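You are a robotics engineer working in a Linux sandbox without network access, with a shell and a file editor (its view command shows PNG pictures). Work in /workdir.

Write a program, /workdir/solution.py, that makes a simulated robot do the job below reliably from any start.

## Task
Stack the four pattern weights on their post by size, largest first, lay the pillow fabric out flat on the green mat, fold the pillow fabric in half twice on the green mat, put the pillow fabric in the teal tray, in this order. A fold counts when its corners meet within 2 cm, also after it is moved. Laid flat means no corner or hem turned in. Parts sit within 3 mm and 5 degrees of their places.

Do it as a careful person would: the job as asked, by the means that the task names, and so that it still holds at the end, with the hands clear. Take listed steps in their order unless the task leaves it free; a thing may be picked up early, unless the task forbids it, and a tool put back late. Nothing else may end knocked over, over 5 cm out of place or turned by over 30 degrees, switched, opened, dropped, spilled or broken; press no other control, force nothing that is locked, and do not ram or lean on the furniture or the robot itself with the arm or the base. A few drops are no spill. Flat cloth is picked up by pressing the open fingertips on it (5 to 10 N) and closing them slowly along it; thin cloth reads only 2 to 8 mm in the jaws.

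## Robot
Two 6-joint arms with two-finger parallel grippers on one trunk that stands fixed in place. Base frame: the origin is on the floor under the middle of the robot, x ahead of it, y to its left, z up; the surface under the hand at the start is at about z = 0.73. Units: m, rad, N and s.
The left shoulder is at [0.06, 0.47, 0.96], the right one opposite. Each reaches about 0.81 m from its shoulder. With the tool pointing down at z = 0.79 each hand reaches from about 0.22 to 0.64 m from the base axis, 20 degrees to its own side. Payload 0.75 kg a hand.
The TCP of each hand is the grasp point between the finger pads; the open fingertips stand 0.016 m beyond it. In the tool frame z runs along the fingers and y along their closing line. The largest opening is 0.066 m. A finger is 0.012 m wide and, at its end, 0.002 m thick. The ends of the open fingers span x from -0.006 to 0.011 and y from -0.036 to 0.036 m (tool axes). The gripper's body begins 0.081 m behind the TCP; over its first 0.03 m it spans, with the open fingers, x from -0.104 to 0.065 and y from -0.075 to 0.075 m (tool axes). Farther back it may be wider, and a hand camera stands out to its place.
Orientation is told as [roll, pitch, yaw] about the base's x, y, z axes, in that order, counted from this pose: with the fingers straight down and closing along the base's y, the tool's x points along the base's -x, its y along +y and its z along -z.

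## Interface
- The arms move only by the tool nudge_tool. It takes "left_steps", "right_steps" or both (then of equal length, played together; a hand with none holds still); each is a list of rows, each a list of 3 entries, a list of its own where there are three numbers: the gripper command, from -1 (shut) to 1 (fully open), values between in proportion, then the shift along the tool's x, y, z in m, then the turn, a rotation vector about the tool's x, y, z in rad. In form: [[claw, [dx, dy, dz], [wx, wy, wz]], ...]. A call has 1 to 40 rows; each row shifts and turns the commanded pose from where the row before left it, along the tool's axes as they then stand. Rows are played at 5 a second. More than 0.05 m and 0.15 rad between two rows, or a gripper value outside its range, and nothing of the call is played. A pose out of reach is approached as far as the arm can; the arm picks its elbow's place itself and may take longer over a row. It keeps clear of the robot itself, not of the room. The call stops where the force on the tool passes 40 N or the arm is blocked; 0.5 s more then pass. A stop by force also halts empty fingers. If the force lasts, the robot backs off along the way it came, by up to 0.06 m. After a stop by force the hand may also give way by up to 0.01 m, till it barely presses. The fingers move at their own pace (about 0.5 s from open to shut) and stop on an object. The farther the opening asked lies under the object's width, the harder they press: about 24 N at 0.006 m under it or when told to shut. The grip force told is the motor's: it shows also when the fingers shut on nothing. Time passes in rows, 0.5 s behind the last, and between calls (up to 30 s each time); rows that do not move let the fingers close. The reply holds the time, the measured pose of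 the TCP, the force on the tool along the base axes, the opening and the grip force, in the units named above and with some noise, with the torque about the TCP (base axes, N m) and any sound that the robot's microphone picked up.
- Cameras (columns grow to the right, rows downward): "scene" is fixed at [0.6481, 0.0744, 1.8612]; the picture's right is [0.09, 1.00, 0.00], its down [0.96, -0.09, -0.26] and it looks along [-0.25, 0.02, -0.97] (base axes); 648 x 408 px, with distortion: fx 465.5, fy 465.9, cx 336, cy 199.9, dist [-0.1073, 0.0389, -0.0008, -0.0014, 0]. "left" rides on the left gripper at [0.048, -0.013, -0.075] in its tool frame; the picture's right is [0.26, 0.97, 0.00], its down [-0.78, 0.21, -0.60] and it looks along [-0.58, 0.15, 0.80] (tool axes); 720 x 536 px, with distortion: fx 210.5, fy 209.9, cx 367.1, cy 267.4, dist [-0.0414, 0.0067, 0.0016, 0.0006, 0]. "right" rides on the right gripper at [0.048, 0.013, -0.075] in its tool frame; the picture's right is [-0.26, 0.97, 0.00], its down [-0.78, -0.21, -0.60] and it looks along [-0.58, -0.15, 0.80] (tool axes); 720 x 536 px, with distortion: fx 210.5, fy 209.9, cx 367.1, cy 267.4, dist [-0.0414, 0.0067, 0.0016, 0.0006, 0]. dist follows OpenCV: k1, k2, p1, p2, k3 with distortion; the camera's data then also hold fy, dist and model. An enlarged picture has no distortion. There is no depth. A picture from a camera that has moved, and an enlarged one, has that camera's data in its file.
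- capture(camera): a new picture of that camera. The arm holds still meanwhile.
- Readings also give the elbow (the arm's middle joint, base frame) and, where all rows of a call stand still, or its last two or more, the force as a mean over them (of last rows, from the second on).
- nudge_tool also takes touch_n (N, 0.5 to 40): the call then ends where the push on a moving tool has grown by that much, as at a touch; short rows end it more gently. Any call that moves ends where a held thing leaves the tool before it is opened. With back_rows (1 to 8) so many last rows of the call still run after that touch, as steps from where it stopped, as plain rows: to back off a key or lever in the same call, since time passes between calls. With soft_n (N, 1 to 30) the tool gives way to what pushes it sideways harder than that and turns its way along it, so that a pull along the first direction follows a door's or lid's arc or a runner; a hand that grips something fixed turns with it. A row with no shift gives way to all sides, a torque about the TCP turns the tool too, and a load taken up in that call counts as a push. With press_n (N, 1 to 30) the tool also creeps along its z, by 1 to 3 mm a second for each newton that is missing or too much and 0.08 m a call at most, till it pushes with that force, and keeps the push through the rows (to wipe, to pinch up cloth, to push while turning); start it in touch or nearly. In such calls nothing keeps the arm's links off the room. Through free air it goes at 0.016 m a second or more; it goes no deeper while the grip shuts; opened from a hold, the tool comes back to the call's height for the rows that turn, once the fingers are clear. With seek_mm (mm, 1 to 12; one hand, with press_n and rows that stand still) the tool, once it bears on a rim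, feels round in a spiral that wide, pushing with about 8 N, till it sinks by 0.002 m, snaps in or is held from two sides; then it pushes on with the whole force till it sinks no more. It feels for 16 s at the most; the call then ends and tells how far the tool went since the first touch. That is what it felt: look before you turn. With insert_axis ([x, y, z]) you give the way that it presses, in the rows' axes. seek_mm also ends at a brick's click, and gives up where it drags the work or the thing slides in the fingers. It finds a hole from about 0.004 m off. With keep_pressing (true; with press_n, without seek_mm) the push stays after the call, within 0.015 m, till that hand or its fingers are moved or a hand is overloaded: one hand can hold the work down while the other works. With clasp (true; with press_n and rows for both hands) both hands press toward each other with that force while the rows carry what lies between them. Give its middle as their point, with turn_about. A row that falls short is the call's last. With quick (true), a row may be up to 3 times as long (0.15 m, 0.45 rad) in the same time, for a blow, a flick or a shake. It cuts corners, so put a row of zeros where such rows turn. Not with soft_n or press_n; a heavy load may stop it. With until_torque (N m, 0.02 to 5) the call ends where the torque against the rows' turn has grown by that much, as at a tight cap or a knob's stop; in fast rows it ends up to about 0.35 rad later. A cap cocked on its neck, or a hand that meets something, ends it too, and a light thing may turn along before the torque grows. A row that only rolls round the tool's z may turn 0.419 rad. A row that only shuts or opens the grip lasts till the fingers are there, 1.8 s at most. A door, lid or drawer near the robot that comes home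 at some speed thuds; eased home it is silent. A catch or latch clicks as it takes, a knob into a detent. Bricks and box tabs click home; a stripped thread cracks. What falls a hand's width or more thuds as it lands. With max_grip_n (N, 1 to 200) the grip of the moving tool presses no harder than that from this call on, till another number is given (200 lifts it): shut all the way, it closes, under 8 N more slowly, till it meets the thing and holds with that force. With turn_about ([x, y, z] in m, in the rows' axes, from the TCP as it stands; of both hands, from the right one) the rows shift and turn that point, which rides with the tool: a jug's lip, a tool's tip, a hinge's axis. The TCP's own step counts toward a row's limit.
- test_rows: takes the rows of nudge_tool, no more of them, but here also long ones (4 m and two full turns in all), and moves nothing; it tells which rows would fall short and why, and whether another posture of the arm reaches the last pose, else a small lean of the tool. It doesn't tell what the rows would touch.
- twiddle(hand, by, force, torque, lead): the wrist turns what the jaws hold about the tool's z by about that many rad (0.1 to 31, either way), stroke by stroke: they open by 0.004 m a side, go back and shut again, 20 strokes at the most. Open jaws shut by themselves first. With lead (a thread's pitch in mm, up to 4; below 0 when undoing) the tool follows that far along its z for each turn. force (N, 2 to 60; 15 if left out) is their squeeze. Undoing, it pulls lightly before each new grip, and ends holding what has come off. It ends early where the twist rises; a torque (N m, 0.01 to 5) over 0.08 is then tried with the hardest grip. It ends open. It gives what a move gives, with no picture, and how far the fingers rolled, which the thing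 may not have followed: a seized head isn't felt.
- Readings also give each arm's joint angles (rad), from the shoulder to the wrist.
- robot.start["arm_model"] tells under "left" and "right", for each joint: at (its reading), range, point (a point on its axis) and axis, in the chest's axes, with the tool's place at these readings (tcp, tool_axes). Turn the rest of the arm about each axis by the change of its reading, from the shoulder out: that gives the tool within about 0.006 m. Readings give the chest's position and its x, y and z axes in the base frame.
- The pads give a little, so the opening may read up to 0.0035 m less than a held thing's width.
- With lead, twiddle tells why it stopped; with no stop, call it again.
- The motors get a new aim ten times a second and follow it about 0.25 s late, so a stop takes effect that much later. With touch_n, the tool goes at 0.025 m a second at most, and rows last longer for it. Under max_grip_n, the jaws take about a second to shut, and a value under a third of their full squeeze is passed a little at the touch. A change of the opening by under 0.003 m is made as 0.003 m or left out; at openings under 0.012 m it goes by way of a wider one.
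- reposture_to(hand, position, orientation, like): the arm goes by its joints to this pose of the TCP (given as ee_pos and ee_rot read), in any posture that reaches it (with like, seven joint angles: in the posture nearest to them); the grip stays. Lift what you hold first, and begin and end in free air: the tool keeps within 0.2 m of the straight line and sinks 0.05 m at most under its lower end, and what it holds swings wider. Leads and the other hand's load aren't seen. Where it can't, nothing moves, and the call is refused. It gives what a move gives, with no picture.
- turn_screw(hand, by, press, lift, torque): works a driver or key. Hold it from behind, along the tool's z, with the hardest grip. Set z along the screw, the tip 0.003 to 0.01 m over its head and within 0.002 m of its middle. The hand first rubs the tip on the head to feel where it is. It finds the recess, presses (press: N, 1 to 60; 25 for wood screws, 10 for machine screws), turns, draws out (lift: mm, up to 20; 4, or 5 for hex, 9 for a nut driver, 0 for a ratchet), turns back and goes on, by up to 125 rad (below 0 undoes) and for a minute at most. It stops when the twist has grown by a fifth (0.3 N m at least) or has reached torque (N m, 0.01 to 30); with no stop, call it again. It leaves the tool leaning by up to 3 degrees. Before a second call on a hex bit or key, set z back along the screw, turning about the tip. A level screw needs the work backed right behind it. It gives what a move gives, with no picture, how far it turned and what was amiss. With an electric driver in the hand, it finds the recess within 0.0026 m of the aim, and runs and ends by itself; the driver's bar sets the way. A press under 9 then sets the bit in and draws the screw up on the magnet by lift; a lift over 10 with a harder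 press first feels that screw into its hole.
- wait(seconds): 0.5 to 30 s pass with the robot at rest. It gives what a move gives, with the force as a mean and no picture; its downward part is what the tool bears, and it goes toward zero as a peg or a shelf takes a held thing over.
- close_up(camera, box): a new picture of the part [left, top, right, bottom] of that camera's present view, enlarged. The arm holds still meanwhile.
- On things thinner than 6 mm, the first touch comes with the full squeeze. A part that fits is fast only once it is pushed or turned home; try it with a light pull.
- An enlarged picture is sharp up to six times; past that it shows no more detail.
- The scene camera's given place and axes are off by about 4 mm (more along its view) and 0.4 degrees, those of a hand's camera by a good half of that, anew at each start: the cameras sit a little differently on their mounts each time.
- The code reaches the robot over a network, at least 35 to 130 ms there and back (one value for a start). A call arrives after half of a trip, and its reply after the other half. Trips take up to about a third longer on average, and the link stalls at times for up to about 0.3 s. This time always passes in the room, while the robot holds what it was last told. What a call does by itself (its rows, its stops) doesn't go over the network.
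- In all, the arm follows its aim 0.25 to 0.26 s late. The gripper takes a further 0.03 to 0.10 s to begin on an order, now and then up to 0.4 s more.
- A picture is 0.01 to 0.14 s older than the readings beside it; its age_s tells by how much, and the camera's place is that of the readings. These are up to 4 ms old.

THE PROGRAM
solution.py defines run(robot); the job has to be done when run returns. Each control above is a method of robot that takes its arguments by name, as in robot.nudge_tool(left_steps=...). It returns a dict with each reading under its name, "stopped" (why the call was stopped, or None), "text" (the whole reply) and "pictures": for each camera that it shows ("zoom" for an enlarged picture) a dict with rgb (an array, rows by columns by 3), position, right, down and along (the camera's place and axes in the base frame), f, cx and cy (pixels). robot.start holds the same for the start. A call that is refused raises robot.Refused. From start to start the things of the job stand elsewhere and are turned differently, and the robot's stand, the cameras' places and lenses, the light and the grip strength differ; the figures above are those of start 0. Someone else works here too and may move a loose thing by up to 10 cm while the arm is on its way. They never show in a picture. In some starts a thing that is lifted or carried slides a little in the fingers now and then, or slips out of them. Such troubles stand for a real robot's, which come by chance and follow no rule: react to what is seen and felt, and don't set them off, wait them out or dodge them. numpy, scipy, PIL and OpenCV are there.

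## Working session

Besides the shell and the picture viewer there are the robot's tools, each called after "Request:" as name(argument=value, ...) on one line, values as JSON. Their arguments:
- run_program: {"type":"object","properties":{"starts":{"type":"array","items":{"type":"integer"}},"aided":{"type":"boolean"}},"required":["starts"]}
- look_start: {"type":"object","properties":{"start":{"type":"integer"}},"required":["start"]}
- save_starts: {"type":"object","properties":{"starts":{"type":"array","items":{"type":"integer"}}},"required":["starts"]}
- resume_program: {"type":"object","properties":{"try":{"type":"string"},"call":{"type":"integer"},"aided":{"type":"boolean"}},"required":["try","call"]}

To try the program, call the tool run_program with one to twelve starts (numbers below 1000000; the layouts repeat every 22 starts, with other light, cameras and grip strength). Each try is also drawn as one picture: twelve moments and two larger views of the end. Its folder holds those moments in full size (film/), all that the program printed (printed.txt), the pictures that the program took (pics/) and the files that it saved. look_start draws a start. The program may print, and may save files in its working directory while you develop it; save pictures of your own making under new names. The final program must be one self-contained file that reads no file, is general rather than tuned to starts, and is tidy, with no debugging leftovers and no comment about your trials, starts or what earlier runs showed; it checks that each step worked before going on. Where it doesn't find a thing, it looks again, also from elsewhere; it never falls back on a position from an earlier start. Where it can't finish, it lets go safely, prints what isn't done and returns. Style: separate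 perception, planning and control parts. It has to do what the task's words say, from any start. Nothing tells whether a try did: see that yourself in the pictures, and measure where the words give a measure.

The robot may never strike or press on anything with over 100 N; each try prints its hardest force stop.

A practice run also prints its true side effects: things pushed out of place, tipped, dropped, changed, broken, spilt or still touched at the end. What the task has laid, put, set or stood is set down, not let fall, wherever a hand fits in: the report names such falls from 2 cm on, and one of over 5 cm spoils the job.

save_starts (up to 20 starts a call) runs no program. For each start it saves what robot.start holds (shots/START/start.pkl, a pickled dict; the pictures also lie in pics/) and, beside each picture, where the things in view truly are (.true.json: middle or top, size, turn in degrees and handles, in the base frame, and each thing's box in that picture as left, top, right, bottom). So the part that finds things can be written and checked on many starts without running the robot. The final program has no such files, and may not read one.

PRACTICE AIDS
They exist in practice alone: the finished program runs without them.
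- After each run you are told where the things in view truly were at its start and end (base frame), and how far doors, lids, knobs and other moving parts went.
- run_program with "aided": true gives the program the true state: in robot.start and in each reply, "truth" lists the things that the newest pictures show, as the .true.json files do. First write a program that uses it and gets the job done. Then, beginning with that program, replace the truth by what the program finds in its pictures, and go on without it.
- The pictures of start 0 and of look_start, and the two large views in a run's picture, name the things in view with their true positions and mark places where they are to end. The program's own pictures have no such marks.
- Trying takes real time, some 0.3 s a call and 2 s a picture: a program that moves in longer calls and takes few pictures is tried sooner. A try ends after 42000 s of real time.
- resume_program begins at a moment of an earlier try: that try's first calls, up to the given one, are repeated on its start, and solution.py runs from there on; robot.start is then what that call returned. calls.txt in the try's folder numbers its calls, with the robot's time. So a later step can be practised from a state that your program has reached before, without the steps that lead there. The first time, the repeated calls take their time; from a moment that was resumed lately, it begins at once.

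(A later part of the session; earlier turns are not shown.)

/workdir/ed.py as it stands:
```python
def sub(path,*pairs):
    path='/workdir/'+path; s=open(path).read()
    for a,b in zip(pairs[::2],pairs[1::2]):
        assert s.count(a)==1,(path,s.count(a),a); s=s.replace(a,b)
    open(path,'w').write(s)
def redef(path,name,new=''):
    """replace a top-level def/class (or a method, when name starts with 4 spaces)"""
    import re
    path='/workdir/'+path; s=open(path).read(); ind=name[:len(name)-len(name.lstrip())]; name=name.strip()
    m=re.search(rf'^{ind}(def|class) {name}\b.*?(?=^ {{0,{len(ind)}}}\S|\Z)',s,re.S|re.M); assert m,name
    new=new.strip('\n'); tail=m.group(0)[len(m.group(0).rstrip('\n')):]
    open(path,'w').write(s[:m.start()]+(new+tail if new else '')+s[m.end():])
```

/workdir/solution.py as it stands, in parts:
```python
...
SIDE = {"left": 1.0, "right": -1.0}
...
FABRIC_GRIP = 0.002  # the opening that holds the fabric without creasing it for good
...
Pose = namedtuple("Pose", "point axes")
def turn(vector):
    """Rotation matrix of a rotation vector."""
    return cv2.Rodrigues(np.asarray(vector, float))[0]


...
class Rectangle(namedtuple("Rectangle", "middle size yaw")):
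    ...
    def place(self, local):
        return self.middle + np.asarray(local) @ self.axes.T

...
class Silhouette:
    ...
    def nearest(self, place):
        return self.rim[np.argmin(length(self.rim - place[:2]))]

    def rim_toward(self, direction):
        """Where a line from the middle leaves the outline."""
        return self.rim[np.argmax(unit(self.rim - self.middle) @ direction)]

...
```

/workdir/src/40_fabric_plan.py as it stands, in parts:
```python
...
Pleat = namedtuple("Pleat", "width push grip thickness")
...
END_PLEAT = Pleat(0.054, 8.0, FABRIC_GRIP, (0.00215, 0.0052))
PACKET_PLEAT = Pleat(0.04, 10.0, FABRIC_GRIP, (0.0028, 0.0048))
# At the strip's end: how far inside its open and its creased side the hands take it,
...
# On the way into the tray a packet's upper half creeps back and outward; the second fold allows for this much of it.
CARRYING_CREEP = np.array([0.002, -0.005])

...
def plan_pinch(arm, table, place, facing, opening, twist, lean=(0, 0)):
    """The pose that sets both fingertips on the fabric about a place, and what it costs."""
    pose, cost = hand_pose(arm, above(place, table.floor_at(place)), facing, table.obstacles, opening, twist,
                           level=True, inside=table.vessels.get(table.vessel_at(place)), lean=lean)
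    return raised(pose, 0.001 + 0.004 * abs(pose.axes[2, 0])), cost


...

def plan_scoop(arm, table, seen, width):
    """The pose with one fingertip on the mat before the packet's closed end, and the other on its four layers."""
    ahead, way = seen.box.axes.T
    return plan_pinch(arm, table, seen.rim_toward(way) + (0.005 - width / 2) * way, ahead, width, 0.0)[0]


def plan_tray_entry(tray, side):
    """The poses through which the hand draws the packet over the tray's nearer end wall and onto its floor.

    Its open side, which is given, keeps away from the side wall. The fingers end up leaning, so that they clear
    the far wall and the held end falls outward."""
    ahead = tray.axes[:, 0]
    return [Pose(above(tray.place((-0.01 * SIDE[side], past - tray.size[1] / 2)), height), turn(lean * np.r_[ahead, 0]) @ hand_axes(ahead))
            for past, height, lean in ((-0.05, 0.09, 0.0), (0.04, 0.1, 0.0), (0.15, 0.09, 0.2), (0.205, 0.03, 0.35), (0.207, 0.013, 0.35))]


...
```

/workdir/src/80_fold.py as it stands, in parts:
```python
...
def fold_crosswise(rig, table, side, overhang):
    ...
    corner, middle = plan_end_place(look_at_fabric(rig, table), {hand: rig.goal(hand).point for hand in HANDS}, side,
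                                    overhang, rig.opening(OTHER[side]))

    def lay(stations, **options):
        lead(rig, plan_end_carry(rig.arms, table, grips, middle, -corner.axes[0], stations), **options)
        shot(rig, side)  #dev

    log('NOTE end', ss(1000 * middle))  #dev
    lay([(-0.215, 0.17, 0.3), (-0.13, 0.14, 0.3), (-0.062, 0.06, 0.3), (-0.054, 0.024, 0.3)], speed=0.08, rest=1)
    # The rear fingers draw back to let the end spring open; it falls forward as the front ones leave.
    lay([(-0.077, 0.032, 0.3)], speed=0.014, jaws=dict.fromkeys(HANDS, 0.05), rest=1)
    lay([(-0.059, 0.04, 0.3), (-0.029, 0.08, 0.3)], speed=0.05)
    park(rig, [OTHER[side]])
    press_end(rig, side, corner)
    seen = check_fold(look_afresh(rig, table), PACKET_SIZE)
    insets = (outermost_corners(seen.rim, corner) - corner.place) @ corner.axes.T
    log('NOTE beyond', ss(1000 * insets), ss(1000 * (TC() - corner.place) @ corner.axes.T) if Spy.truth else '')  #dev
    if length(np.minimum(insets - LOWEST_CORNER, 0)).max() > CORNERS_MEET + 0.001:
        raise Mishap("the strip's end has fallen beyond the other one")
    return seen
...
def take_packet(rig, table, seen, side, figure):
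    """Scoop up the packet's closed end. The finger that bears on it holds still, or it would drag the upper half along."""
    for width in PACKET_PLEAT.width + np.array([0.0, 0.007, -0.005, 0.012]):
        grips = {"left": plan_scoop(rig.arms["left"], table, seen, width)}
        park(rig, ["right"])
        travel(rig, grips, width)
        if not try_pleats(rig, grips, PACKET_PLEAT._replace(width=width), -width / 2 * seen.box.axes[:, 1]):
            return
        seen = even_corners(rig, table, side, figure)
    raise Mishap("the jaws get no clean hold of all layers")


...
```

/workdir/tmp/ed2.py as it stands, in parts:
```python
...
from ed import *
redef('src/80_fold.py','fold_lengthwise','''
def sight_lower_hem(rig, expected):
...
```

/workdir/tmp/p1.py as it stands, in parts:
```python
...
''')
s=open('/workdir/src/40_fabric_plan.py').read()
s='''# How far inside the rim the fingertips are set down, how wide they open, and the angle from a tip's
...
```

```bash
cd /workdir; cat tmp/f2.py; cat tmp/tr.py; cat tmp/k2.py; cat tmp/rel.py; cat tmp/nt.sh; cat ld.py
```

```text
import sys,re; sys.path.insert(0,'/workdir')
from ld import *
ss=lambda v:'['+','.join(f'{x:3.0f}' for x in v)+']'
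for r in sum((runs(p+'_*') for p in sys.argv[1:]),[]):
    L=open(f'runs/{r}/log.txt').read().splitlines()
    if not any('NOTE end' in l for l in L): continue
    V=views(r); off=state(r)['keep']['off']; num=lambda l:int(l[1:].split()[0])
    C=lambda v:1000*(np.array(v.truth['pillow fabric']['own_corners'])+off)
    for l in L:
        if 'NOTE near' not in l: continue
        n=num(l); e=next((num(x) for x in L if 'NOTE end' in x and n<num(x)<n+60),None)
        if e is None: continue
        C0=C([v for v in V if v.n<=n][-1]); k=np.argsort(C0[:,0]); mv=sorted(k[:2],key=lambda i:C0[i,0]); c0,c3=mv; c1,c2=sorted(k[2:],key=lambda i:abs(i-c0)==2)
        pv=[v for v in V if n<v.n<e and v.hand]; sh=[v for v in V if e<v.n<e+8 and v.hand][:3]
        if len(sh)<3: continue
        h=sh[0].hand; a=unit(np.r_[(C0[c2]-C0[c3])[:2],0]); R=np.array([a,-SIDE[h]*np.r_[leftward(a[:2]),0],UP])
        g=[v for v in pv if v.hand==h][-1]; T=lambda v,hh=h:1000*v.tips[hh].point; F=C(sh[2]); S=C(sh[0])
        print(r[:3],r.split('start')[1],n,h[0],len(pv),'o',round(1e4*g.opening[h]),round(1e4*pv[-1].opening[OTHER[h]]),'pre3',ss(R@(C0[c3]-T(g)))[:8],'0',ss(R@(C0[c0]-T(g)))[:8],'held3',ss(R@(C(g)[c3]-T(g))),'0',ss(R@(C(g)[c0]-T(g))),'hand',ss(R@(T(sh[0])-S[c2])),'3',ss(R@(S[c3]-T(sh[0]))),'end3',ss(R@(F[c3]-F[c2])),'0',ss(R@(F[c0]-F[c2])),'1',ss(R@(F[c1]-F[c2]))[:8])
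import sys,re; sys.path.insert(0,'/workdir')
from ld import *
ss=lambda v:'['+','.join(f'{x:3.0f}' for x in np.ravel(v))+']'
for r in sum((runs(p+'_*') for p in sys.argv[1:]),[]):
    L=open(f'runs/{r}/log.txt').read().splitlines(); num=lambda l:int(l[1:].split()[0])
    F=[num(l) for l in L if re.search(r'NOTE in -?\d',l)]
    if not F: continue
    V=pickle.load(open(f'runs/{r}/views.pkl','rb')); T=lambda n:[v for v in V if v['n']<=n][-1]['truth']['pillow fabric']
    last=-99
    for n in F:
        if n-last<20: last=n; continue
        last=n
        p=[l for l in L if 'PINCHED' in l and num(l)<n][-1]; g=[num(l) for l in L if 'NOTE gap' in l and num(l)<num(p)]
        if not g: continue
        side=[l.split()[4] for l in L if re.search('NOTE (right|left) 0',l) and num(l)<n][-1]
        f0=max(num(l) for l in L if 'NOTE near' in l and num(l)<n); tries=sum('PINCHED' in l and g0<num(l)<n for g0 in [min(num(l) for l in L if 'NOTE gap' in l and num(l)>f0)] for l in L)
        C0=1000*np.array(T(f0)['own_corners']); k=np.argsort(C0[:,0]); c0,c3=sorted(k[:2],key=lambda i:C0[i,0]); c1,c2=sorted(k[2:],key=lambda i:abs(i-c0)==2)
        out=[]
        for m in (g[-1],num(p)+1,n):
            f=T(m); C=1000*np.array(f['own_corners']); d=1000*np.array(f['centre'][:2])-C[:,:2].mean(0); a=heading(bearing(d)-SIDE[side]*0.62); R=np.array([a,-SIDE[side]*leftward(a)])
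            out.append('0'+ss(R@(C[c0]-C[c2])[:2])+'3'+ss(R@(C[c3]-C[c2])[:2])+'1'+ss(R@(C[c1]-C[c2])[:2]))
        print(r[:3],r.split('start')[1],g[-1],side[0],tries,p.split()[-1],*out,sep=' ')
import sys,re; sys.path.insert(0,'/workdir')
from ld import *
ss=lambda v:'['+','.join(f'{x:3.0f}' for x in np.ravel(v))+']'
for r in sum((runs(p+'_*') for p in sys.argv[1:]),[]):
    L=open(f'runs/{r}/log.txt').read().splitlines(); num=lambda l:int(l[1:].split()[0])
    F=[num(l) for l in L if 'NOTE FLAT' in l]
    if not F: continue
    V=pickle.load(open(f'runs/{r}/views.pkl','rb')); T=lambda n:1000*np.array([v for v in V if v['n']<=n][-1]['truth']['pillow fabric']['own_corners'])
    for k,n in enumerate(F):
        e=next((num(l) for l in L if 'NOTE FOLD' in l and n<num(l)<n+50),None)
        if e is None: continue
        A,B=T(n),T(e); o=np.argsort(A[:,0]); near=sorted(o[:2],key=lambda i:A[i,1]); far=sorted(o[2:],key=lambda i:A[i,1])
        a=unit(A[far].mean(0)-A[near].mean(0))[:2]; out=[]
        for s,i,j in zip((1,-1),near,far):
            d=(B[i]-B[j])[:2]; out.append(f'n{i} z{A[i,2]-730:2.0f} f{j} z{A[j,2]-730:2.0f} side{length(A[i]-A[j])-310:3.0f} -> low-up {ss([d@a,s*d@leftward(a)])} z{B[i,2]-730:2.0f},{B[j,2]-730:2.0f}')
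        bad=max(length((B[i]-B[j])[:2]) for i,j in zip(near,far))
        print(r[:3],r.split('start')[1],k,n,*out,'hems',ss([length(A[near[0]]-A[near[1]])-435,length(A[far[0]]-A[far[1]])-435]),'BAD' if bad>17 else '',sep=' | ')
import sys,re; sys.path.insert(0,'/workdir')
from ld import *
ss=lambda v:'['+','.join(f'{x:3.0f}' for x in v)+']'
ims=[];lab=[]
for r in sum((runs(p+'_*') for p in sys.argv[1].split(',')),[]):
    L=open(f'runs/{r}/log.txt').read().splitlines()
    if not any('NOTE end' in l for l in L): continue
    V=views(r); off=state(r)['keep']['off']; num=lambda l:int(l[1:].split()[0])
    C=lambda v:1000*(np.array(v.truth['pillow fabric']['own_corners'])+off)
    for l in L:
        if 'NOTE near' not in l: continue
        n=num(l); e=next((num(x) for x in L if 'NOTE end' in x and n<num(x)<n+60),None)
        if e is None: continue
        C0=C([v for v in V if v.n<=n][-1]); k=np.argsort(C0[:,0]); mv=sorted(k[:2],key=lambda i:C0[i,0]); c0,c3=mv; c1,c2=sorted(k[2:],key=lambda i:abs(i-c0)==2)
        sh=[v for v in V if e<v.n<e+8 and v.hand][:3]
        if len(sh)<3: continue
        h=sh[0].hand; a=unit(np.r_[(C0[c2]-C0[c3])[:2],0]); R=np.array([a,UP]); b=next((num(x) for x in L if 'NOTE beyond' in x and e<num(x)<e+40),None)
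        after=[v for v in V if b and v.n==b]
        print(r[:3],r.split('start')[1],n,h[0],*[f"| h{ss(R@(1000*v.tips[h].point-C(v)[c2]))} 3{ss(R@(C(v)[c3]-C(v)[c2]))} 0{ss(R@(C(v)[c0]-C(v)[c2]))}"[(0 if i==0 else 12):] for i,v in enumerate(sh+after)],sep=' |')
        if len(sys.argv)>2 and f"{r.split('start')[1]}:{n}" in sys.argv[2:]: ims+=[v.rgb[100:460,100:640] for v in sh]; lab+=[f"{r.split('start')[1]}:{v.n}" for v in sh]
if ims: sheet(ims,3,540,labels=lab)
#!/bin/bash
for d in /workdir/runs/$1_start*; do echo "== ${d##*/}"; grep -E "NOTE|PINCH|STOP|GAPS|Trace|Error$2" $d/log.txt | sed -E 's/^\[([0-9]+) [0-9]+s [0-9]+r\] */\1 /; s/NOTE //; s/stopped in row [0-9]+ //; s/; the commanded.*//; s/the held thing left the tool/LT/; s/PINCHED (.)[a-z]+ /P\1/' | cut -c1-150 | tr '\n' '|'; echo; done
import os; os.environ['OMP_NUM_THREADS']='1'
import pickle, glob, json, sys, time
from core import *
from PIL import Image
np.set_printoptions(precision=4,suppress=True,linewidth=220)
def views(run):
    out=[]
    for d in pickle.load(open(f'/workdir/runs/{run}/views.pkl','rb')):
        v=View.__new__(View); v.__dict__.update(d); v.rgb=cv2.imdecode(d['png'],1); v.pose=Pose(*d['pose']); v.tips={h:Pose(*p) for h,p in d['tips'].items()}; v.run=run; out.append(v)
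    return out
def state(run): return pickle.load(open(f'/workdir/runs/{run}/state.pkl','rb'))
def runs(pat): return sorted([os.path.basename(r) for r in glob.glob('/workdir/runs/'+pat) if os.path.exists(r+'/views.pkl')],key=lambda r:(r.split('_')[0],int(r.split('start')[1].split('_')[0])))
def start(i): return pickle.load(open(f'/workdir/shots/{i}/start.pkl','rb'))
def sheet(ims,cols,w=None,out='/workdir/tmp/a.png',labels=None):
    ims=[np.uint8(i*255) if i.dtype==bool else i for i in ims]
    ims=[np.ascontiguousarray(np.dstack([i]*3) if i.ndim==2 else i) for i in ims]
    if w: ims=[cv2.resize(i,(w,int(i.shape[0]*w/i.shape[1])),interpolation=cv2.INTER_AREA if w<i.shape[1] else cv2.INTER_CUBIC) for i in ims]
    H=max(i.shape[0] for i in ims); W=max(i.shape[1] for i in ims); M=np.zeros((H*((len(ims)+cols-1)//cols),W*cols,3),np.uint8)
    for k,i in enumerate(ims):
        i=i.copy()
        if labels:
            for c,t in (((0,0,0),3),((255,255,0),1)): cv2.putText(i,str(labels[k]),(3,14),0,0.45,c,t,cv2.LINE_AA)
        M[H*(k//cols):H*(k//cols)+i.shape[0],W*(k%cols):W*(k%cols)+i.shape[1]]=i
    Image.fromarray(M).save(out)
def truth(i):
    out={}
    for p in glob.glob(f'/workdir/shots/{i}/pics/*true.json'):
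        T=json.load(open(p)); T=[v for v in T.values() if isinstance(v,list)][0]; out.update({t['name']:t for t in T})
    return out
def rig0(i):
    class R: pass
    r=R(); r.start=start(i); return Rig(r)
```

```bash
cd /workdir; for d in runs/154_start*; do echo "== ${d##*/} $(grep -E 'NOTE (FLAT|MISHAP|FAILED|DONE)' $d/log.txt | sed -E 's/^\[([0-9]+) ([0-9]+)s [0-9]+r\] NOTE /\2 /; s/the fabric.s corners/corners/; s/MISHAP/M/' | cut -c1-50 | tr '\n' '|')"; done; python3 tmp/f2.py 154 155 | cut -c1-16,105-
```

```text
== 154_start166 917 M the fabric does not lie flat|1646 M the fabric shows no long hem|1807 FAILED time|
== 154_start168 251 FLAT 251 -1.0|376 M the packet's corners do not lie open on each|667 FLAT 667 1.0|787 M the packet's corners do not lie open on each|820 M no corner of the fabric hangs free|1130 M the fabric shows no long hem|1524 M the fabric shows no long hem|1844 FAILED time|
== 154_start171 425 M the fabric shows no long hem|854 M the fabric shows no long hem|1106 M no corner of the fabric hangs free|1597 FLAT 1597 -1.0|1797 M corners do not meet|1812 FAILED time|
== 154_start174 253 FLAT 253 -1.0|544 M corners have parted in the tray|714 FLAT 714 -1.0|918 M corners do not meet|1535 M no corner of the fabric hangs free|1818 FAILED time|
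== 154_start91 266 FLAT 266 -1.0|462 DONE 462|
== 154_start92 256 FLAT 256 -1.0|504 M corners have parted in the tray|686 FLAT 686 -1.0|882 M corners do not meet|1259 FLAT 1259 1.0|1496 DONE 1496|
== 154_start93 531 FLAT 531 1.0|749 M corners do not meet|1547 M the fabric does not lie flat|1859 FLAT 1859 1.0|1956 M the strip's end has fallen beyond the other|1959 FAILED time|
== 154_start94 290 FLAT 290 -1.0|548 DONE 548|
== 154_start95 315 FLAT 315 -1.0|536 DONE 536|
== 154_start96 337 FLAT 337 -1.0|777 M corners have parted in the tray|896 M no corner of the fabric hangs free|938 M no corner of the fabric hangs free|1284 FLAT 1284 1.0|1485 M corners do not meet|1678 M no corner of the fabric hangs free|1864 FAILED time|
== 154_start98 269 FLAT 269 -1.0|378 M the jaws get no clean hold of all layers|558 FLAT 558 -1.0|588 M corners do not meet|826 M no corner of the fabric hangs free|1174 FLAT 1174 1.0|1302 M the packet's corners do not lie open on eac|1616 M the fabric shows no long hem|1848 FAILED time|
== 154_start99 286 FLAT 286 -1.0|533 M corners have parted in the tray|838 M no corner of the fabric hangs free|1241 M the fabric shows no long hem|1678 M a corner has slipped out|1872 FAILED time|
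154 91 249 r 2 o [  7, -6, 27] end3 [  6,  4,  0] 0 [-30,  7, 17] 1 [ -9,  5
154 92 244 r 2 o [  1, -7,  3] end3 [-21,  2, 15] 0 [-34, -5, 12] 1 [-12,  2
154 92 541 r 2 o [  7, -8, 22] end3 [-13,  4,  8] 0 [-28, 10, 21] 1 [-28, 15
154 92 926 l 2 o [  8,-13, 23] end3 [ -7,  3,  3] 0 [-24, -5, 20] 1 [-10, -3
154 93 389 l 2 o [ 11, -8, 25] end3 [ -2,  5,  1] 0 [-25, -5, 17] 1 [-14,  0
154 93 1249 l 2 3 [ 10,-14, 27] end3 [-22,  2,  0] 0 [-47,  8, 29] 1 [ -7,  2
154 94 263 r 2 o [  9,  2, 29] end3 [  6,  6, -1] 0 [-17,  5, 14] 1 [-11,  5
154 95 261 r 3 o [  3,-13, 12] end3 [-10, -1, 11] 0 [-157, 56, 16] 1 [ -9, 10
154 96 307 r 4 o [ -3,-16,  6] end3 [-17, -6,  9] 0 [-29, -2, 12] 1 [ -4, 19
154 96 982 l 2 o [ 12,-13, 30] end3 [-11, -2,  2] 0 [-31, -6, 15] 1 [ -7,  1
154 98 886 l 4 o [ 14, -9, 33] end3 [-78, -2, 35] 0 [-95,-16,  5] 1 [-29, 20
154 99 266 r 2 o [  4,-16, 11] end3 [ -7, -4,  9] 0 [-28, -8, 14] 1 [-10,  5
154 168 232 r 2 3 [  7, -4, 29] end3 [-117, 16,  9] 0 [-122, 13,  3] 1 [ -9,  7
154 168 497 l 2 3 [  5, -7, 14] end3 [ -5,  7, 11] 0 [-26,  3,  9] 1 [ -5,  3
154 171 1173 r 2 3 [ 10, -7, 29] end3 [-17, -0,  4] 0 [-26,  1, 17] 1 [-43, 30
154 174 233 r 2 3 [ 10, -6, 29] end3 [  3,  1,  2] 0 [-32, -3, 21] 1 [ -9,  5
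154 174 528 r 2 3 [  6,-18, 25] end3 [-15, -4,  7] 0 [-48, -4,  9] 1 [-25, 26
155 178 167 r 2 3 [  7,  0, 30] end3 [  2, 11,  1] 0 [-54,  9,  7] 1 [-11,  5
155 180 218 l 3 3 [ 11,-14, 25] end3 [  1,  9,  0] 0 [ -8,  2,  5] 1 [-11, -3
155 181 282 r 2 3 [  4,  7, 24] end3 [ -0, 22, 10] 0 [-15, 14, 17] 1 [-10,  5
155 186 222 r 2 3 [ 11,-19, 27] end3 [-81,  6, 17] 0 [-88, 19,  8] 1 [-14,  5
155 188 194 r 2 3 [  9, -4, 26] end3 [ -1, 12,  1] 0 [-18, 13, 19] 1 [-12,  2
155 189 148 r 2 3 [  8, -5, 27] end3 [ -8,  9,  2] 0 [-21, 12, 13] 1 [ -7,  3
155 190 182 r 2 3 [ 12,  6, 26] end3 [ -8, 20,  3] 0 [-39, 16, 25] 1 [ -7,  5
```

```bash
cd /workdir; python3 tmp/tr.py 150 151 152 153 154 2>&1 | tail -40; grep -h "NOTE SCOOP" runs/155_start*/log.txt | cut -d' ' -f6- | sort -k2,2n | head -60
```

```text
150 45 253 r 1 0.0037 0[  2,  7]3[  3, -1]1[  8, -2] 0[  2,  7]3[  3, -1]1[  8, -2] 0[  8,  9]3[ 10,  1]1[  2, -3]
150 47 265 r 1 0.0037 0[  6,  4]3[  6,  1]1[  7, -5] 0[  6,  5]3[  5,  2]1[  6, -4] 0[ 10,  7]3[ 11,  5]1[  6, -5]
150 49 285 r 1 0.0036 0[  8,  7]3[  5, -2]1[  8, -6] 0[  7,  7]3[  4, -1]1[  8, -6] 0[ 12,  6]3[ 10, -2]1[  5, -5]
150 51 222 r 1 0.0052 0[ 10, -7]3[ 10, -8]1[ 10, -5] 0[ 20,  4]3[ 10, -7]1[ 10, -4] 0[ 44, 24]3[ 20, -1]1[  5, -6]
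150 54 269 r 2 0.0034 0[  0, -7]3[ -4, -6]1[  9, -7] 0[ 16, -4]3[  7, -7]1[  9, -6] 0[ 22, -2]3[ 16, -5]1[  2, -8]
150 56 271 r 1 0.0042 0[  4,  3]3[  5,  6]1[  7, -7] 0[  4,  3]3[  5,  5]1[  8, -8] 0[ 10,  8]3[  8,  5]1[  4, -7]
152 69 505 r 1 0.004 0[ 10, -0]3[  4, -3]1[  9, -5] 0[  9, -1]3[  3, -3]1[  9, -6] 0[ 14,  2]3[  7, -1]1[  4, -6]
152 75 315 r 1 0.0039 0[ -5, -9]3[ -5, -8]1[  8, -6] 0[ -3, -9]3[ -4, -8]1[  8, -6] 0[  4, -6]3[  4, -7]1[  8, -5]
152 78 423 r 2 0.0034 0[  1, 16]3[ 11, 17]1[ 10, -4] 0[  4, 18]3[ 11, 19]1[ 11, -3] 0[ 12, 20]3[ 15, 19]1[  1, -5]
152 79 312 r 1 0.0038 0[  0,  8]3[  3,  6]1[ 11, -5] 0[  2,  9]3[  2,  6]1[ 11, -5] 0[  4, 10]3[  6,  6]1[ 10, -5]
154 91 323 r 1 0.0035 0[-11, -8]3[ -7, -0]1[  5, -6] 0[ -8, -6]3[ -6, -1]1[  6, -6] 0[  2,  0]3[ -1, -0]1[  3, -4]
154 92 330 r 1 0.0045 0[  6,  8]3[ 11,  9]1[ 13, -3] 0[  6,  9]3[ 10,  8]1[ 13, -3] 0[ 15, 18]3[ 15, 16]1[  6, -5]
154 92 1030 l 1 0.0045 0[ 10,  5]3[  7, -2]1[ 11,  3] 0[ 11,  4]3[  7, -3]1[ 12,  2] 0[  8,  4]3[  5, -2]1[  4,  0]
154 94 369 r 2 0.0038 0[ -2, -4]3[ -2, -3]1[  9, -5] 0[ -3, -1]3[ -2, -2]1[  9, -4] 0[  8,  7]3[  9,  4]1[  8, -2]
154 95 327 r 1 0.004 0[163,-32]3[ 14,  4]1[  9, -9] 0[163,-29]3[ 15,  5]1[ 10, -8] 0[  9,  9]3[  7,  7]1[  5, -5]
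154 96 558 r 4 0.0044 0[  6,  7]3[  7,  6]1[  2,-23] 0[ 14, 12]3[  6,  7]1[  1,-22] 0[ 30, 19]3[ 24, 16]1[ -1,-24]
154 99 372 r 2 0.004 0[  5,  7]3[  4,  6]1[  9, -7] 0[ 14, 12]3[ 12, 10]1[ 10, -6] 0[ 30, 24]3[ 31, 23]1[  3, -5]
154 174 367 r 2 0.0041 0[  5,  7]3[  3,  3]1[  7, -4] 0[ 13,  8]3[ 11,  6]1[  7, -4] 0[ 26, 17]3[ 26, 15]1[  2, -5]
0.03 -0.035 0 10.0 0.0013 [[-11,8],[-3,3],[-12,-2]] [[0,0],[0,0],[0,0]] [[0,0],[0,0],[0,0]] 28
0.03 -0.035 0.06 10.0 0.002 [[-12,7],[14,1],[-11,-4]] [[0,1],[0,0],[1,0]] [[0,0],[-3,1],[0,0]] 23
0.03 -0.035 0.06 10.0 0.002 [[-12,8],[16,2],[-10,-3]] [[0,0],[-1,0],[0,0]] [[-1,-1],[-2,-1],[-1,-1]] 23
0.03 -0.035 0.06 10.0 0.002 [[-4,17],[6,4],[-10,-5]] [[0,0],[0,-1],[0,0]] [[0,-1],[2,0],[0,0]] 26
0.03 -0.035 0.06 10.0 0.0045 [[9,4],[15,0],[-8,-4]] [[1,0],[0,0],[1,1]] [[6,-5],[5,-5],[0,1]] 26
0.03 -0.035 0.12 10.0 0.0032 [[18,-4],[36,-23],[-8,-3]] [[1,-2],[3,-4],[0,0]] [[3,-2],[6,-6],[0,1]] 26
0.03 -0.035 0.12 10.0 0.0039 [[1,13],[24,3],[-11,-4]] [[0,0],[-1,1],[0,0]] [[2,-2],[0,-1],[0,0]] 22
0.035 -0.035 0 10.0 0.002 [[-12,7],[15,1],[-10,-4]] [[0,0],[0,0],[0,0]] [[0,0],[1,1],[0,0]] 22
0.035 -0.035 0 10.0 0.0029 [[-12,7],[-8,9],[-12,-2]] [[0,1],[-1,-1],[0,0]] [[2,1],[6,-5],[0,1]] 27
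0.035 -0.035 0.12 10.0 0.002 [[-19,-3],[125,-29],[-13,-5]] [[1,0],[1,1],[-1,0]] [[1,0],[3,-2],[0,1]] 32
0.035 -0.035 0.12 10.0 0.0036 [[-9,10],[0,5],[-12,-2]] [[6,-3],[5,-3],[0,0]] [[7,-2],[4,-4],[0,0]] 27
0.035 -0.035 0.12 10.0 0.0045 [[-12,7],[29,-1],[-10,-4]] [[0,0],[-9,1],[0,1]] [[0,1],[-11,0],[-1,1]] 23
0.035 -0.035 0.12 10.0 0.0045 [[15,0],[21,-4],[-8,-3]] [[2,-3],[0,-3],[0,-1]] [[2,-3],[1,-3],[0,-1]] 26
0.04 -0.035 0 10.0 0.0028 [[-9,12],[12,6],[-10,-5]] [[0,0],[0,0],[-1,0]] [[0,1],[0,-3],[-1,1]] 22
0.04 -0.035 0 10.0 0.0031 [[-8,11],[-1,5],[-12,-1]] [[1,-1],[1,-1],[0,-1]] [[0,0],[1,0],[0,0]] 27
0.04 -0.035 0 10.0 0.0037 [[0,10],[4,10],[-8,-5]] [[1,-1],[1,-2],[0,0]] [[4,-2],[6,-5],[0,1]] 27
0.04 -0.035 0 10.0 0.0044 [[-24,-2],[75,6],[-14,-5]] [[-1,2],[10,-13],[0,1]] [[2,-1],[24,-21],[0,1]] 39
0.04 -0.035 0.06 10.0 0.0038 [[-9,20],[23,-1],[-11,2]] [[0,1],[-2,-1],[-1,1]] [[0,1],[-2,-2],[-1,0]] 24
0.04 -0.035 0.12 10.0 0.0037 [[-22,-4],[99,-10],[-13,-5]] [[0,2],[1,-7],[0,2]] [[1,2],[0,-16],[0,2]] 38
0.04 -0.035 0.12 10.0 0.0051 [[18,-3],[22,-6],[-8,-4]] [[1,-2],[2,-6],[0,1]] [[0,-2],[13,-18],[0,1]] 26
0.04 -0.035 0.12 10.0 0.0095 [[0,13],[24,4],[-11,-4]] [[0,0],[0,0],[0,1]] [[0,0],[0,0],[0,0]] 28
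0.03 0 0 10.0 0.0022 [[8,13],[31,-5],[-8,-4]] [[-1,1],[9,-6],[-1,0]] [[1,1],[16,-11],[0,1]] 29
0.03 0 0.06 10.0 0.0019 [[-10,20],[10,11],[-12,2]] [[0,1],[8,-6],[1,1]] [[0,0],[13,-12],[1,0]] 25
0.03 0 0.06 10.0 0.002 [[-16,-2],[137,-33],[-13,-4]] [[0,0],[2,-3],[0,-1]] [[0,1],[2,-2],[0,0]] 33
0.03 0 0.06 10.0 0.0022 [[-10,20],[21,-2],[-12,2]] [[2,1],[7,-1],[0,2]] [[4,2],[11,-1],[1,1]] 24
0.03 0 0.06 10.0 0.0026 [[-7,23],[33,-4],[-12,2]] [[0,0],[0,-1],[0,1]] [[0,0],[0,-1],[0,0]] 23
0.03 0 0.06 10.0 0.0026 [[39,2],[73,-34],[-8,-3]] [[2,1],[20,-8],[0,0]] [[4,2],[29,-14],[0,0]] 24
0.03 0 0.06 10.0 0.0029 [[26,-6],[56,-40],[-8,-3]] [[6,5],[7,6],[0,0]] [[9,4],[8,5],[0,0]] 25
0.03 0 0.06 10.0 0.0053 [[2,9],[8,7],[-9,-4]] [[0,-1],[0,-1],[0,0]] [[1,-1],[1,-1],[1,0]] 26
0.03 0 0.06 10.0 0.0054 [[-27,0],[73,11],[-14,-5]] [[-1,-1],[-2,-1],[0,0]] [[3,-2],[1,-4],[0,0]] 42
0.03 0 0.06 10.0 0.0055 [[-4,13],[-2,15],[-9,-5]] [[0,0],[0,-1],[0,0]] [[3,-3],[5,-4],[0,0]] 26
0.03 0 0.12 10.0 0.0051 [[7,4],[8,7],[-8,-4]] [[1,0],[4,-6],[0,0]] [[3,-1],[8,-7],[1,0]] 27
0.03 0 0.12 10.0 0.0058 [[-17,13],[-9,8],[-12,2]] [[1,1],[1,0],[1,1]] [[3,0],[3,0],[1,0]] 23
0.035 0 0 10.0 0.002 [[-18,-3],[128,-32],[-14,-4]] [[-1,2],[3,-2],[-1,0]] [[2,1],[9,-3],[0,0]] 33
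0.035 0 0 10.0 0.0024 [[-20,-2],[105,-18],[-14,-4]] [[0,-1],[18,-5],[1,-1]] [[1,-1],[15,-8],[1,0]] 34
0.035 0 0 10.0 0.0024 [[-4,17],[5,6],[-10,-4]] [[0,0],[-1,0],[0,0]] [[0,0],[2,-2],[0,-1]] 26
0.035 0 0 10.0 0.0035 [[-11,19],[-1,15],[-12,2]] [[1,1],[7,-2],[0,1]] [[1,1],[11,-4],[0,0]] 24
0.035 0 0 10.0 0.0055 [[4,8],[10,6],[-8,-4]] [[-1,1],[0,0],[0,0]] [[-1,1],[-1,1],[-1,1]] 26
0.035 0 0.06 10.0 0.0024 [[-3,17],[2,7],[-10,-4]] [[0,0],[1,-2],[0,1]] [[1,0],[3,-3],[0,1]] 26
0.035 0 0.06 10.0 0.0038 [[22,-5],[43,-27],[-8,-3]] [[4,0],[15,-10],[0,-1]] [[4,1],[15,-9],[0,-1]] 23
0.035 0 0.06 10.0 0.0048 [[5,4],[2,10],[-8,-4]] [[0,1],[0,1],[0,1]] [[2,-1],[6,-4],[0,1]] 26
0.035 0 0.06 10.0 0.0053 [[-1,10],[3,11],[-8,-5]] [[1,1],[0,0],[0,1]] [[2,0],[2,-2],[0,1]] 26
0.035 0 0.12 10.0 0.0042 [[36,-1],[65,-34],[-8,-3]] [[1,3],[4,3],[0,0]] [[4,2],[7,-2],[0,0]] 24
0.035 0 0.12 10.0 0.0057 [[-11,8],[-10,9],[-12,-2]] [[-1,0],[-1,0],[0,0]] [[0,0],[2,0],[0,1]] 28
0.04 0 0 10.0 0.002 [[-21,-3],[106,-15],[-14,-5]] [[1,0],[0,-1],[1,0]] [[1,1],[-1,-4],[0,1]] 38
0.04 0 0 10.0 0.0039 [[-6,16],[15,8],[-11,-5]] [[-1,0],[0,0],[0,0]] [[0,0],[3,-1],[0,0]] 25
0.04 0 0 10.0 0.0048 [[3,9],[9,6],[-8,-4]] [[0,0],[3,-3],[0,0]] [[2,1],[15,-9],[0,1]] 29
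0.04 0 0 10.0 0.0096 [[0,8],[7,2],[-11,-1]] [[1,0],[3,-2],[0,1]] [[3,0],[16,-10],[-1,1]] 26
0.04 0 0.06 10.0 0.0024 [[-19,-2],[118,-27],[-15,-4]] [[1,-2],[1,9],[1,-2]] [[1,-2],[9,5],[2,-2]] 32
0.04 0 0.06 10.0 0.0045 [[-7,22],[32,-3],[-11,2]] [[1,1],[0,-3],[0,1]] [[0,1],[1,-1],[-1,0]] 24
0.04 0 0.12 10.0 0.0035 [[8,13],[27,-3],[-8,-3]] [[-1,1],[1,3],[0,-1]] [[-1,1],[4,1],[0,-1]] 33
0.04 0 0.12 10.0 0.0039 [[-12,7],[11,2],[-11,-4]] [[0,1],[-3,0],[0,0]] [[2,1],[-2,0],[0,1]] 24
0.04 0 0.12 10.0 0.0096 [[-10,10],[-2,5],[-12,-2]] [[0,0],[0,0],[0,0]] [[1,-1],[2,0],[0,0]] 28
0.04 0 0.12 10.0 0.0106 [[-6,16],[18,7],[-11,-5]] [[3,-1],[2,-1],[0,1]] [[6,-2],[7,-4],[0,1]] 23
0.03 0.035 0 10.0 0.0016 [[-4,17],[0,9],[-11,-4]] [[0,-1],[1,-2],[1,-1]] [[1,0],[2,-2],[0,0]] 26
0.03 0.035 0 10.0 0.0052 [[-2,8],[4,1],[-12,-2]] [[0,0],[0,0],[0,0]] [[1,1],[2,1],[0,1]] 26
0.03 0.035 0 10.0 0.0053 [[0,10],[4,10],[-8,-4]] [[-1,0],[-1,0],[-1,0]] [[0,0],[0,0],[0,0]] 26
0.03 0.035 0.06 10.0 0.0019 [[43,3],[101,-50],[-8,-3]] [[1,2],[2,3],[0,0]] [[1,1],[3,0],[0,0]] 25
0.03 0.035 0.06 10.0 0.002 [[-19,-2],[120,-27],[-13,-4]] [[0,0],[0,1],[-1,0]] [[0,1],[-3,-6],[-1,1]] 33
0.03 0.035 0.06 10.0 0.0022 [[-9,12],[11,5],[-10,-5]] [[0,-1],[0,0],[-1,0]] [[1,0],[1,1],[0,0]] 21
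```

```bash
cd /workdir; cp -r src tmp/src_155; cat > tmp/ed1.py <<'EOF'
import sys; sys.path.insert(0,'/workdir')
from ed import *
P='src/40_fabric_plan.py'; F='src/80_fold.py'
sub(P,'CARRYING_CREEP = np.array([0.002, -0.005])','CARRYING_CREEP = np.array([0.002, -0.002])')
sub(P,'PACKET_PLEAT = Pleat(0.04, 10.0, FABRIC_GRIP, (0.0028, 0.0048))','PACKET_PLEAT = Pleat(0.038, 10.0, FABRIC_GRIP, (0.0028, 0.0058))')
redef(P,'plan_scoop','''def plan_scoop(arm, table, seen, side, width):
    """The pose with one fingertip on the mat before the packet's closed end, and the other on its four layers.
    These hold together best away from its open side, which is given."""
    ahead, way = seen.box.axes.T
    end = seen.nearest(seen.rim_toward(way) - P['lat'] * SIDE[side] * ahead)
    point, axes = plan_pinch(arm, table, end + (0.005 - width / 2) * way, ahead, width, 0.0)[0]
    return Pose(point, turn(-0.06 * np.r_[ahead, 0]) @ axes)
''')
sub(P,"tray.place((-0.01 * SIDE[side], past","tray.place((-(0.01 + P['lat'] / 2) * SIDE[side], past")
sub(F,"np.array([0.0, 0.007, -0.005, 0.012])","np.array([0.0, 0.003, -0.003, 0.006])")
sub(F,"plan_scoop(rig.arms[\"left\"], table, seen, width)","plan_scoop(rig.arms[\"left\"], table, seen, side, width)")
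sub(F,"""    lay([(-0.215, 0.17, 0.3), (-0.13, 0.14, 0.3), (-0.062, 0.06, 0.3), (-0.054, 0.024, 0.3)], speed=0.08, rest=1)
""","""    lay([(-0.215, 0.17, 0.3), (-0.13, 0.14, 0.3), (-0.062, 0.06, 0.3), (-0.049 if P['rel'] else -0.054, 0.024, 0.3)], speed=0.08, rest=1)
""")
sub(F,"lay([(-0.077, 0.032, 0.3)], speed","lay([(-0.072, 0.028, 0.0) if P['rel'] else (-0.077, 0.032, 0.3)], speed")
sub(F,"lay([(-0.059, 0.04, 0.3), (-0.029, 0.08, 0.3)], speed","lay([(-0.045, 0.03, 0.0), (-0.02, 0.07, 0.0)] if P['rel'] else [(-0.059, 0.04, 0.3), (-0.029, 0.08, 0.3)], speed")
EOF
python3 tmp/ed1.py; sed -n 150,200p dev.py; cat ed.py; ./v.sh e38.py "dict(limit=420,choices=dict(lat=[0.015,0.028],rel=[0,1]))"; python3 tmp/undef.py solution.py | head
```

```text
def relate():
    if not Spy.truth: return
    C=TC3(); k=np.argsort(C[:,0]); mv=sorted(k[:2],key=lambda i:C[i,2]); low=mv[0]; st=sorted(k[2:],key=lambda i:abs(i-low)==2)
    KEEP['rel']=[(st[1],st[0]),(mv[1],st[0]),(mv[0],st[0])]; log('NOTE near',ss(C[mv[0]]-C[mv[1]]))
def shot(rig,h):
    if not Spy.truth: return
    rig.hand_view(h); C=TC3(); log('NOTE',*[ss(C[a]-C[b]) for a,b in KEEP['rel'][1:]])

def note_gap(corner,Q):
    loc=lambda q:1000*np.r_[corner.axes@(q[:2]-Q[1,:2]),q[2]-TABLE_Z]; wide=lambda C:round(1000*length(C[:,None]-C[None]).max())
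    if Spy.truth: C=TC3()/1000+KEEP['off']; log('NOTE gap',wide(Q),ss(loc(Q[0])),'true',wide(C),ss([loc(c) for c in C]))
    else: log('NOTE gap',wide(Q),ss([loc(c) for c in Q]))
def sub(path,*pairs):
    path='/workdir/'+path; s=open(path).read()
    for a,b in zip(pairs[::2],pairs[1::2]):
        assert s.count(a)==1,(path,s.count(a),a); s=s.replace(a,b)
    open(path,'w').write(s)
def redef(path,name,new=''):
    """replace a top-level def/class (or a method, when name starts with 4 spaces)"""
    import re
    path='/workdir/'+path; s=open(path).read(); ind=name[:len(name)-len(name.lstrip())]; name=name.strip()
    m=re.search(rf'^{ind}(def|class) {name}\b.*?(?=^ {{0,{len(ind)}}}\S|\Z)',s,re.S|re.M); assert m,name
    new=new.strip('\n'); tail=m.group(0)[len(m.group(0).rstrip('\n')):]
    open(path,'w').write(s[:m.start()]+(new+tail if new else '')+s[m.end():])
unused local waves in phases
unused local run in find_rim
unused local across in hem_corners
unused local run in __init__
unused local local in hanging_tip
unused local lowest in overreach
unused local share in plan_leg
unused local ahead in plan_tray_entry
unused local floor in plan_heap_grip
unused local pull in plan_stretch
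```

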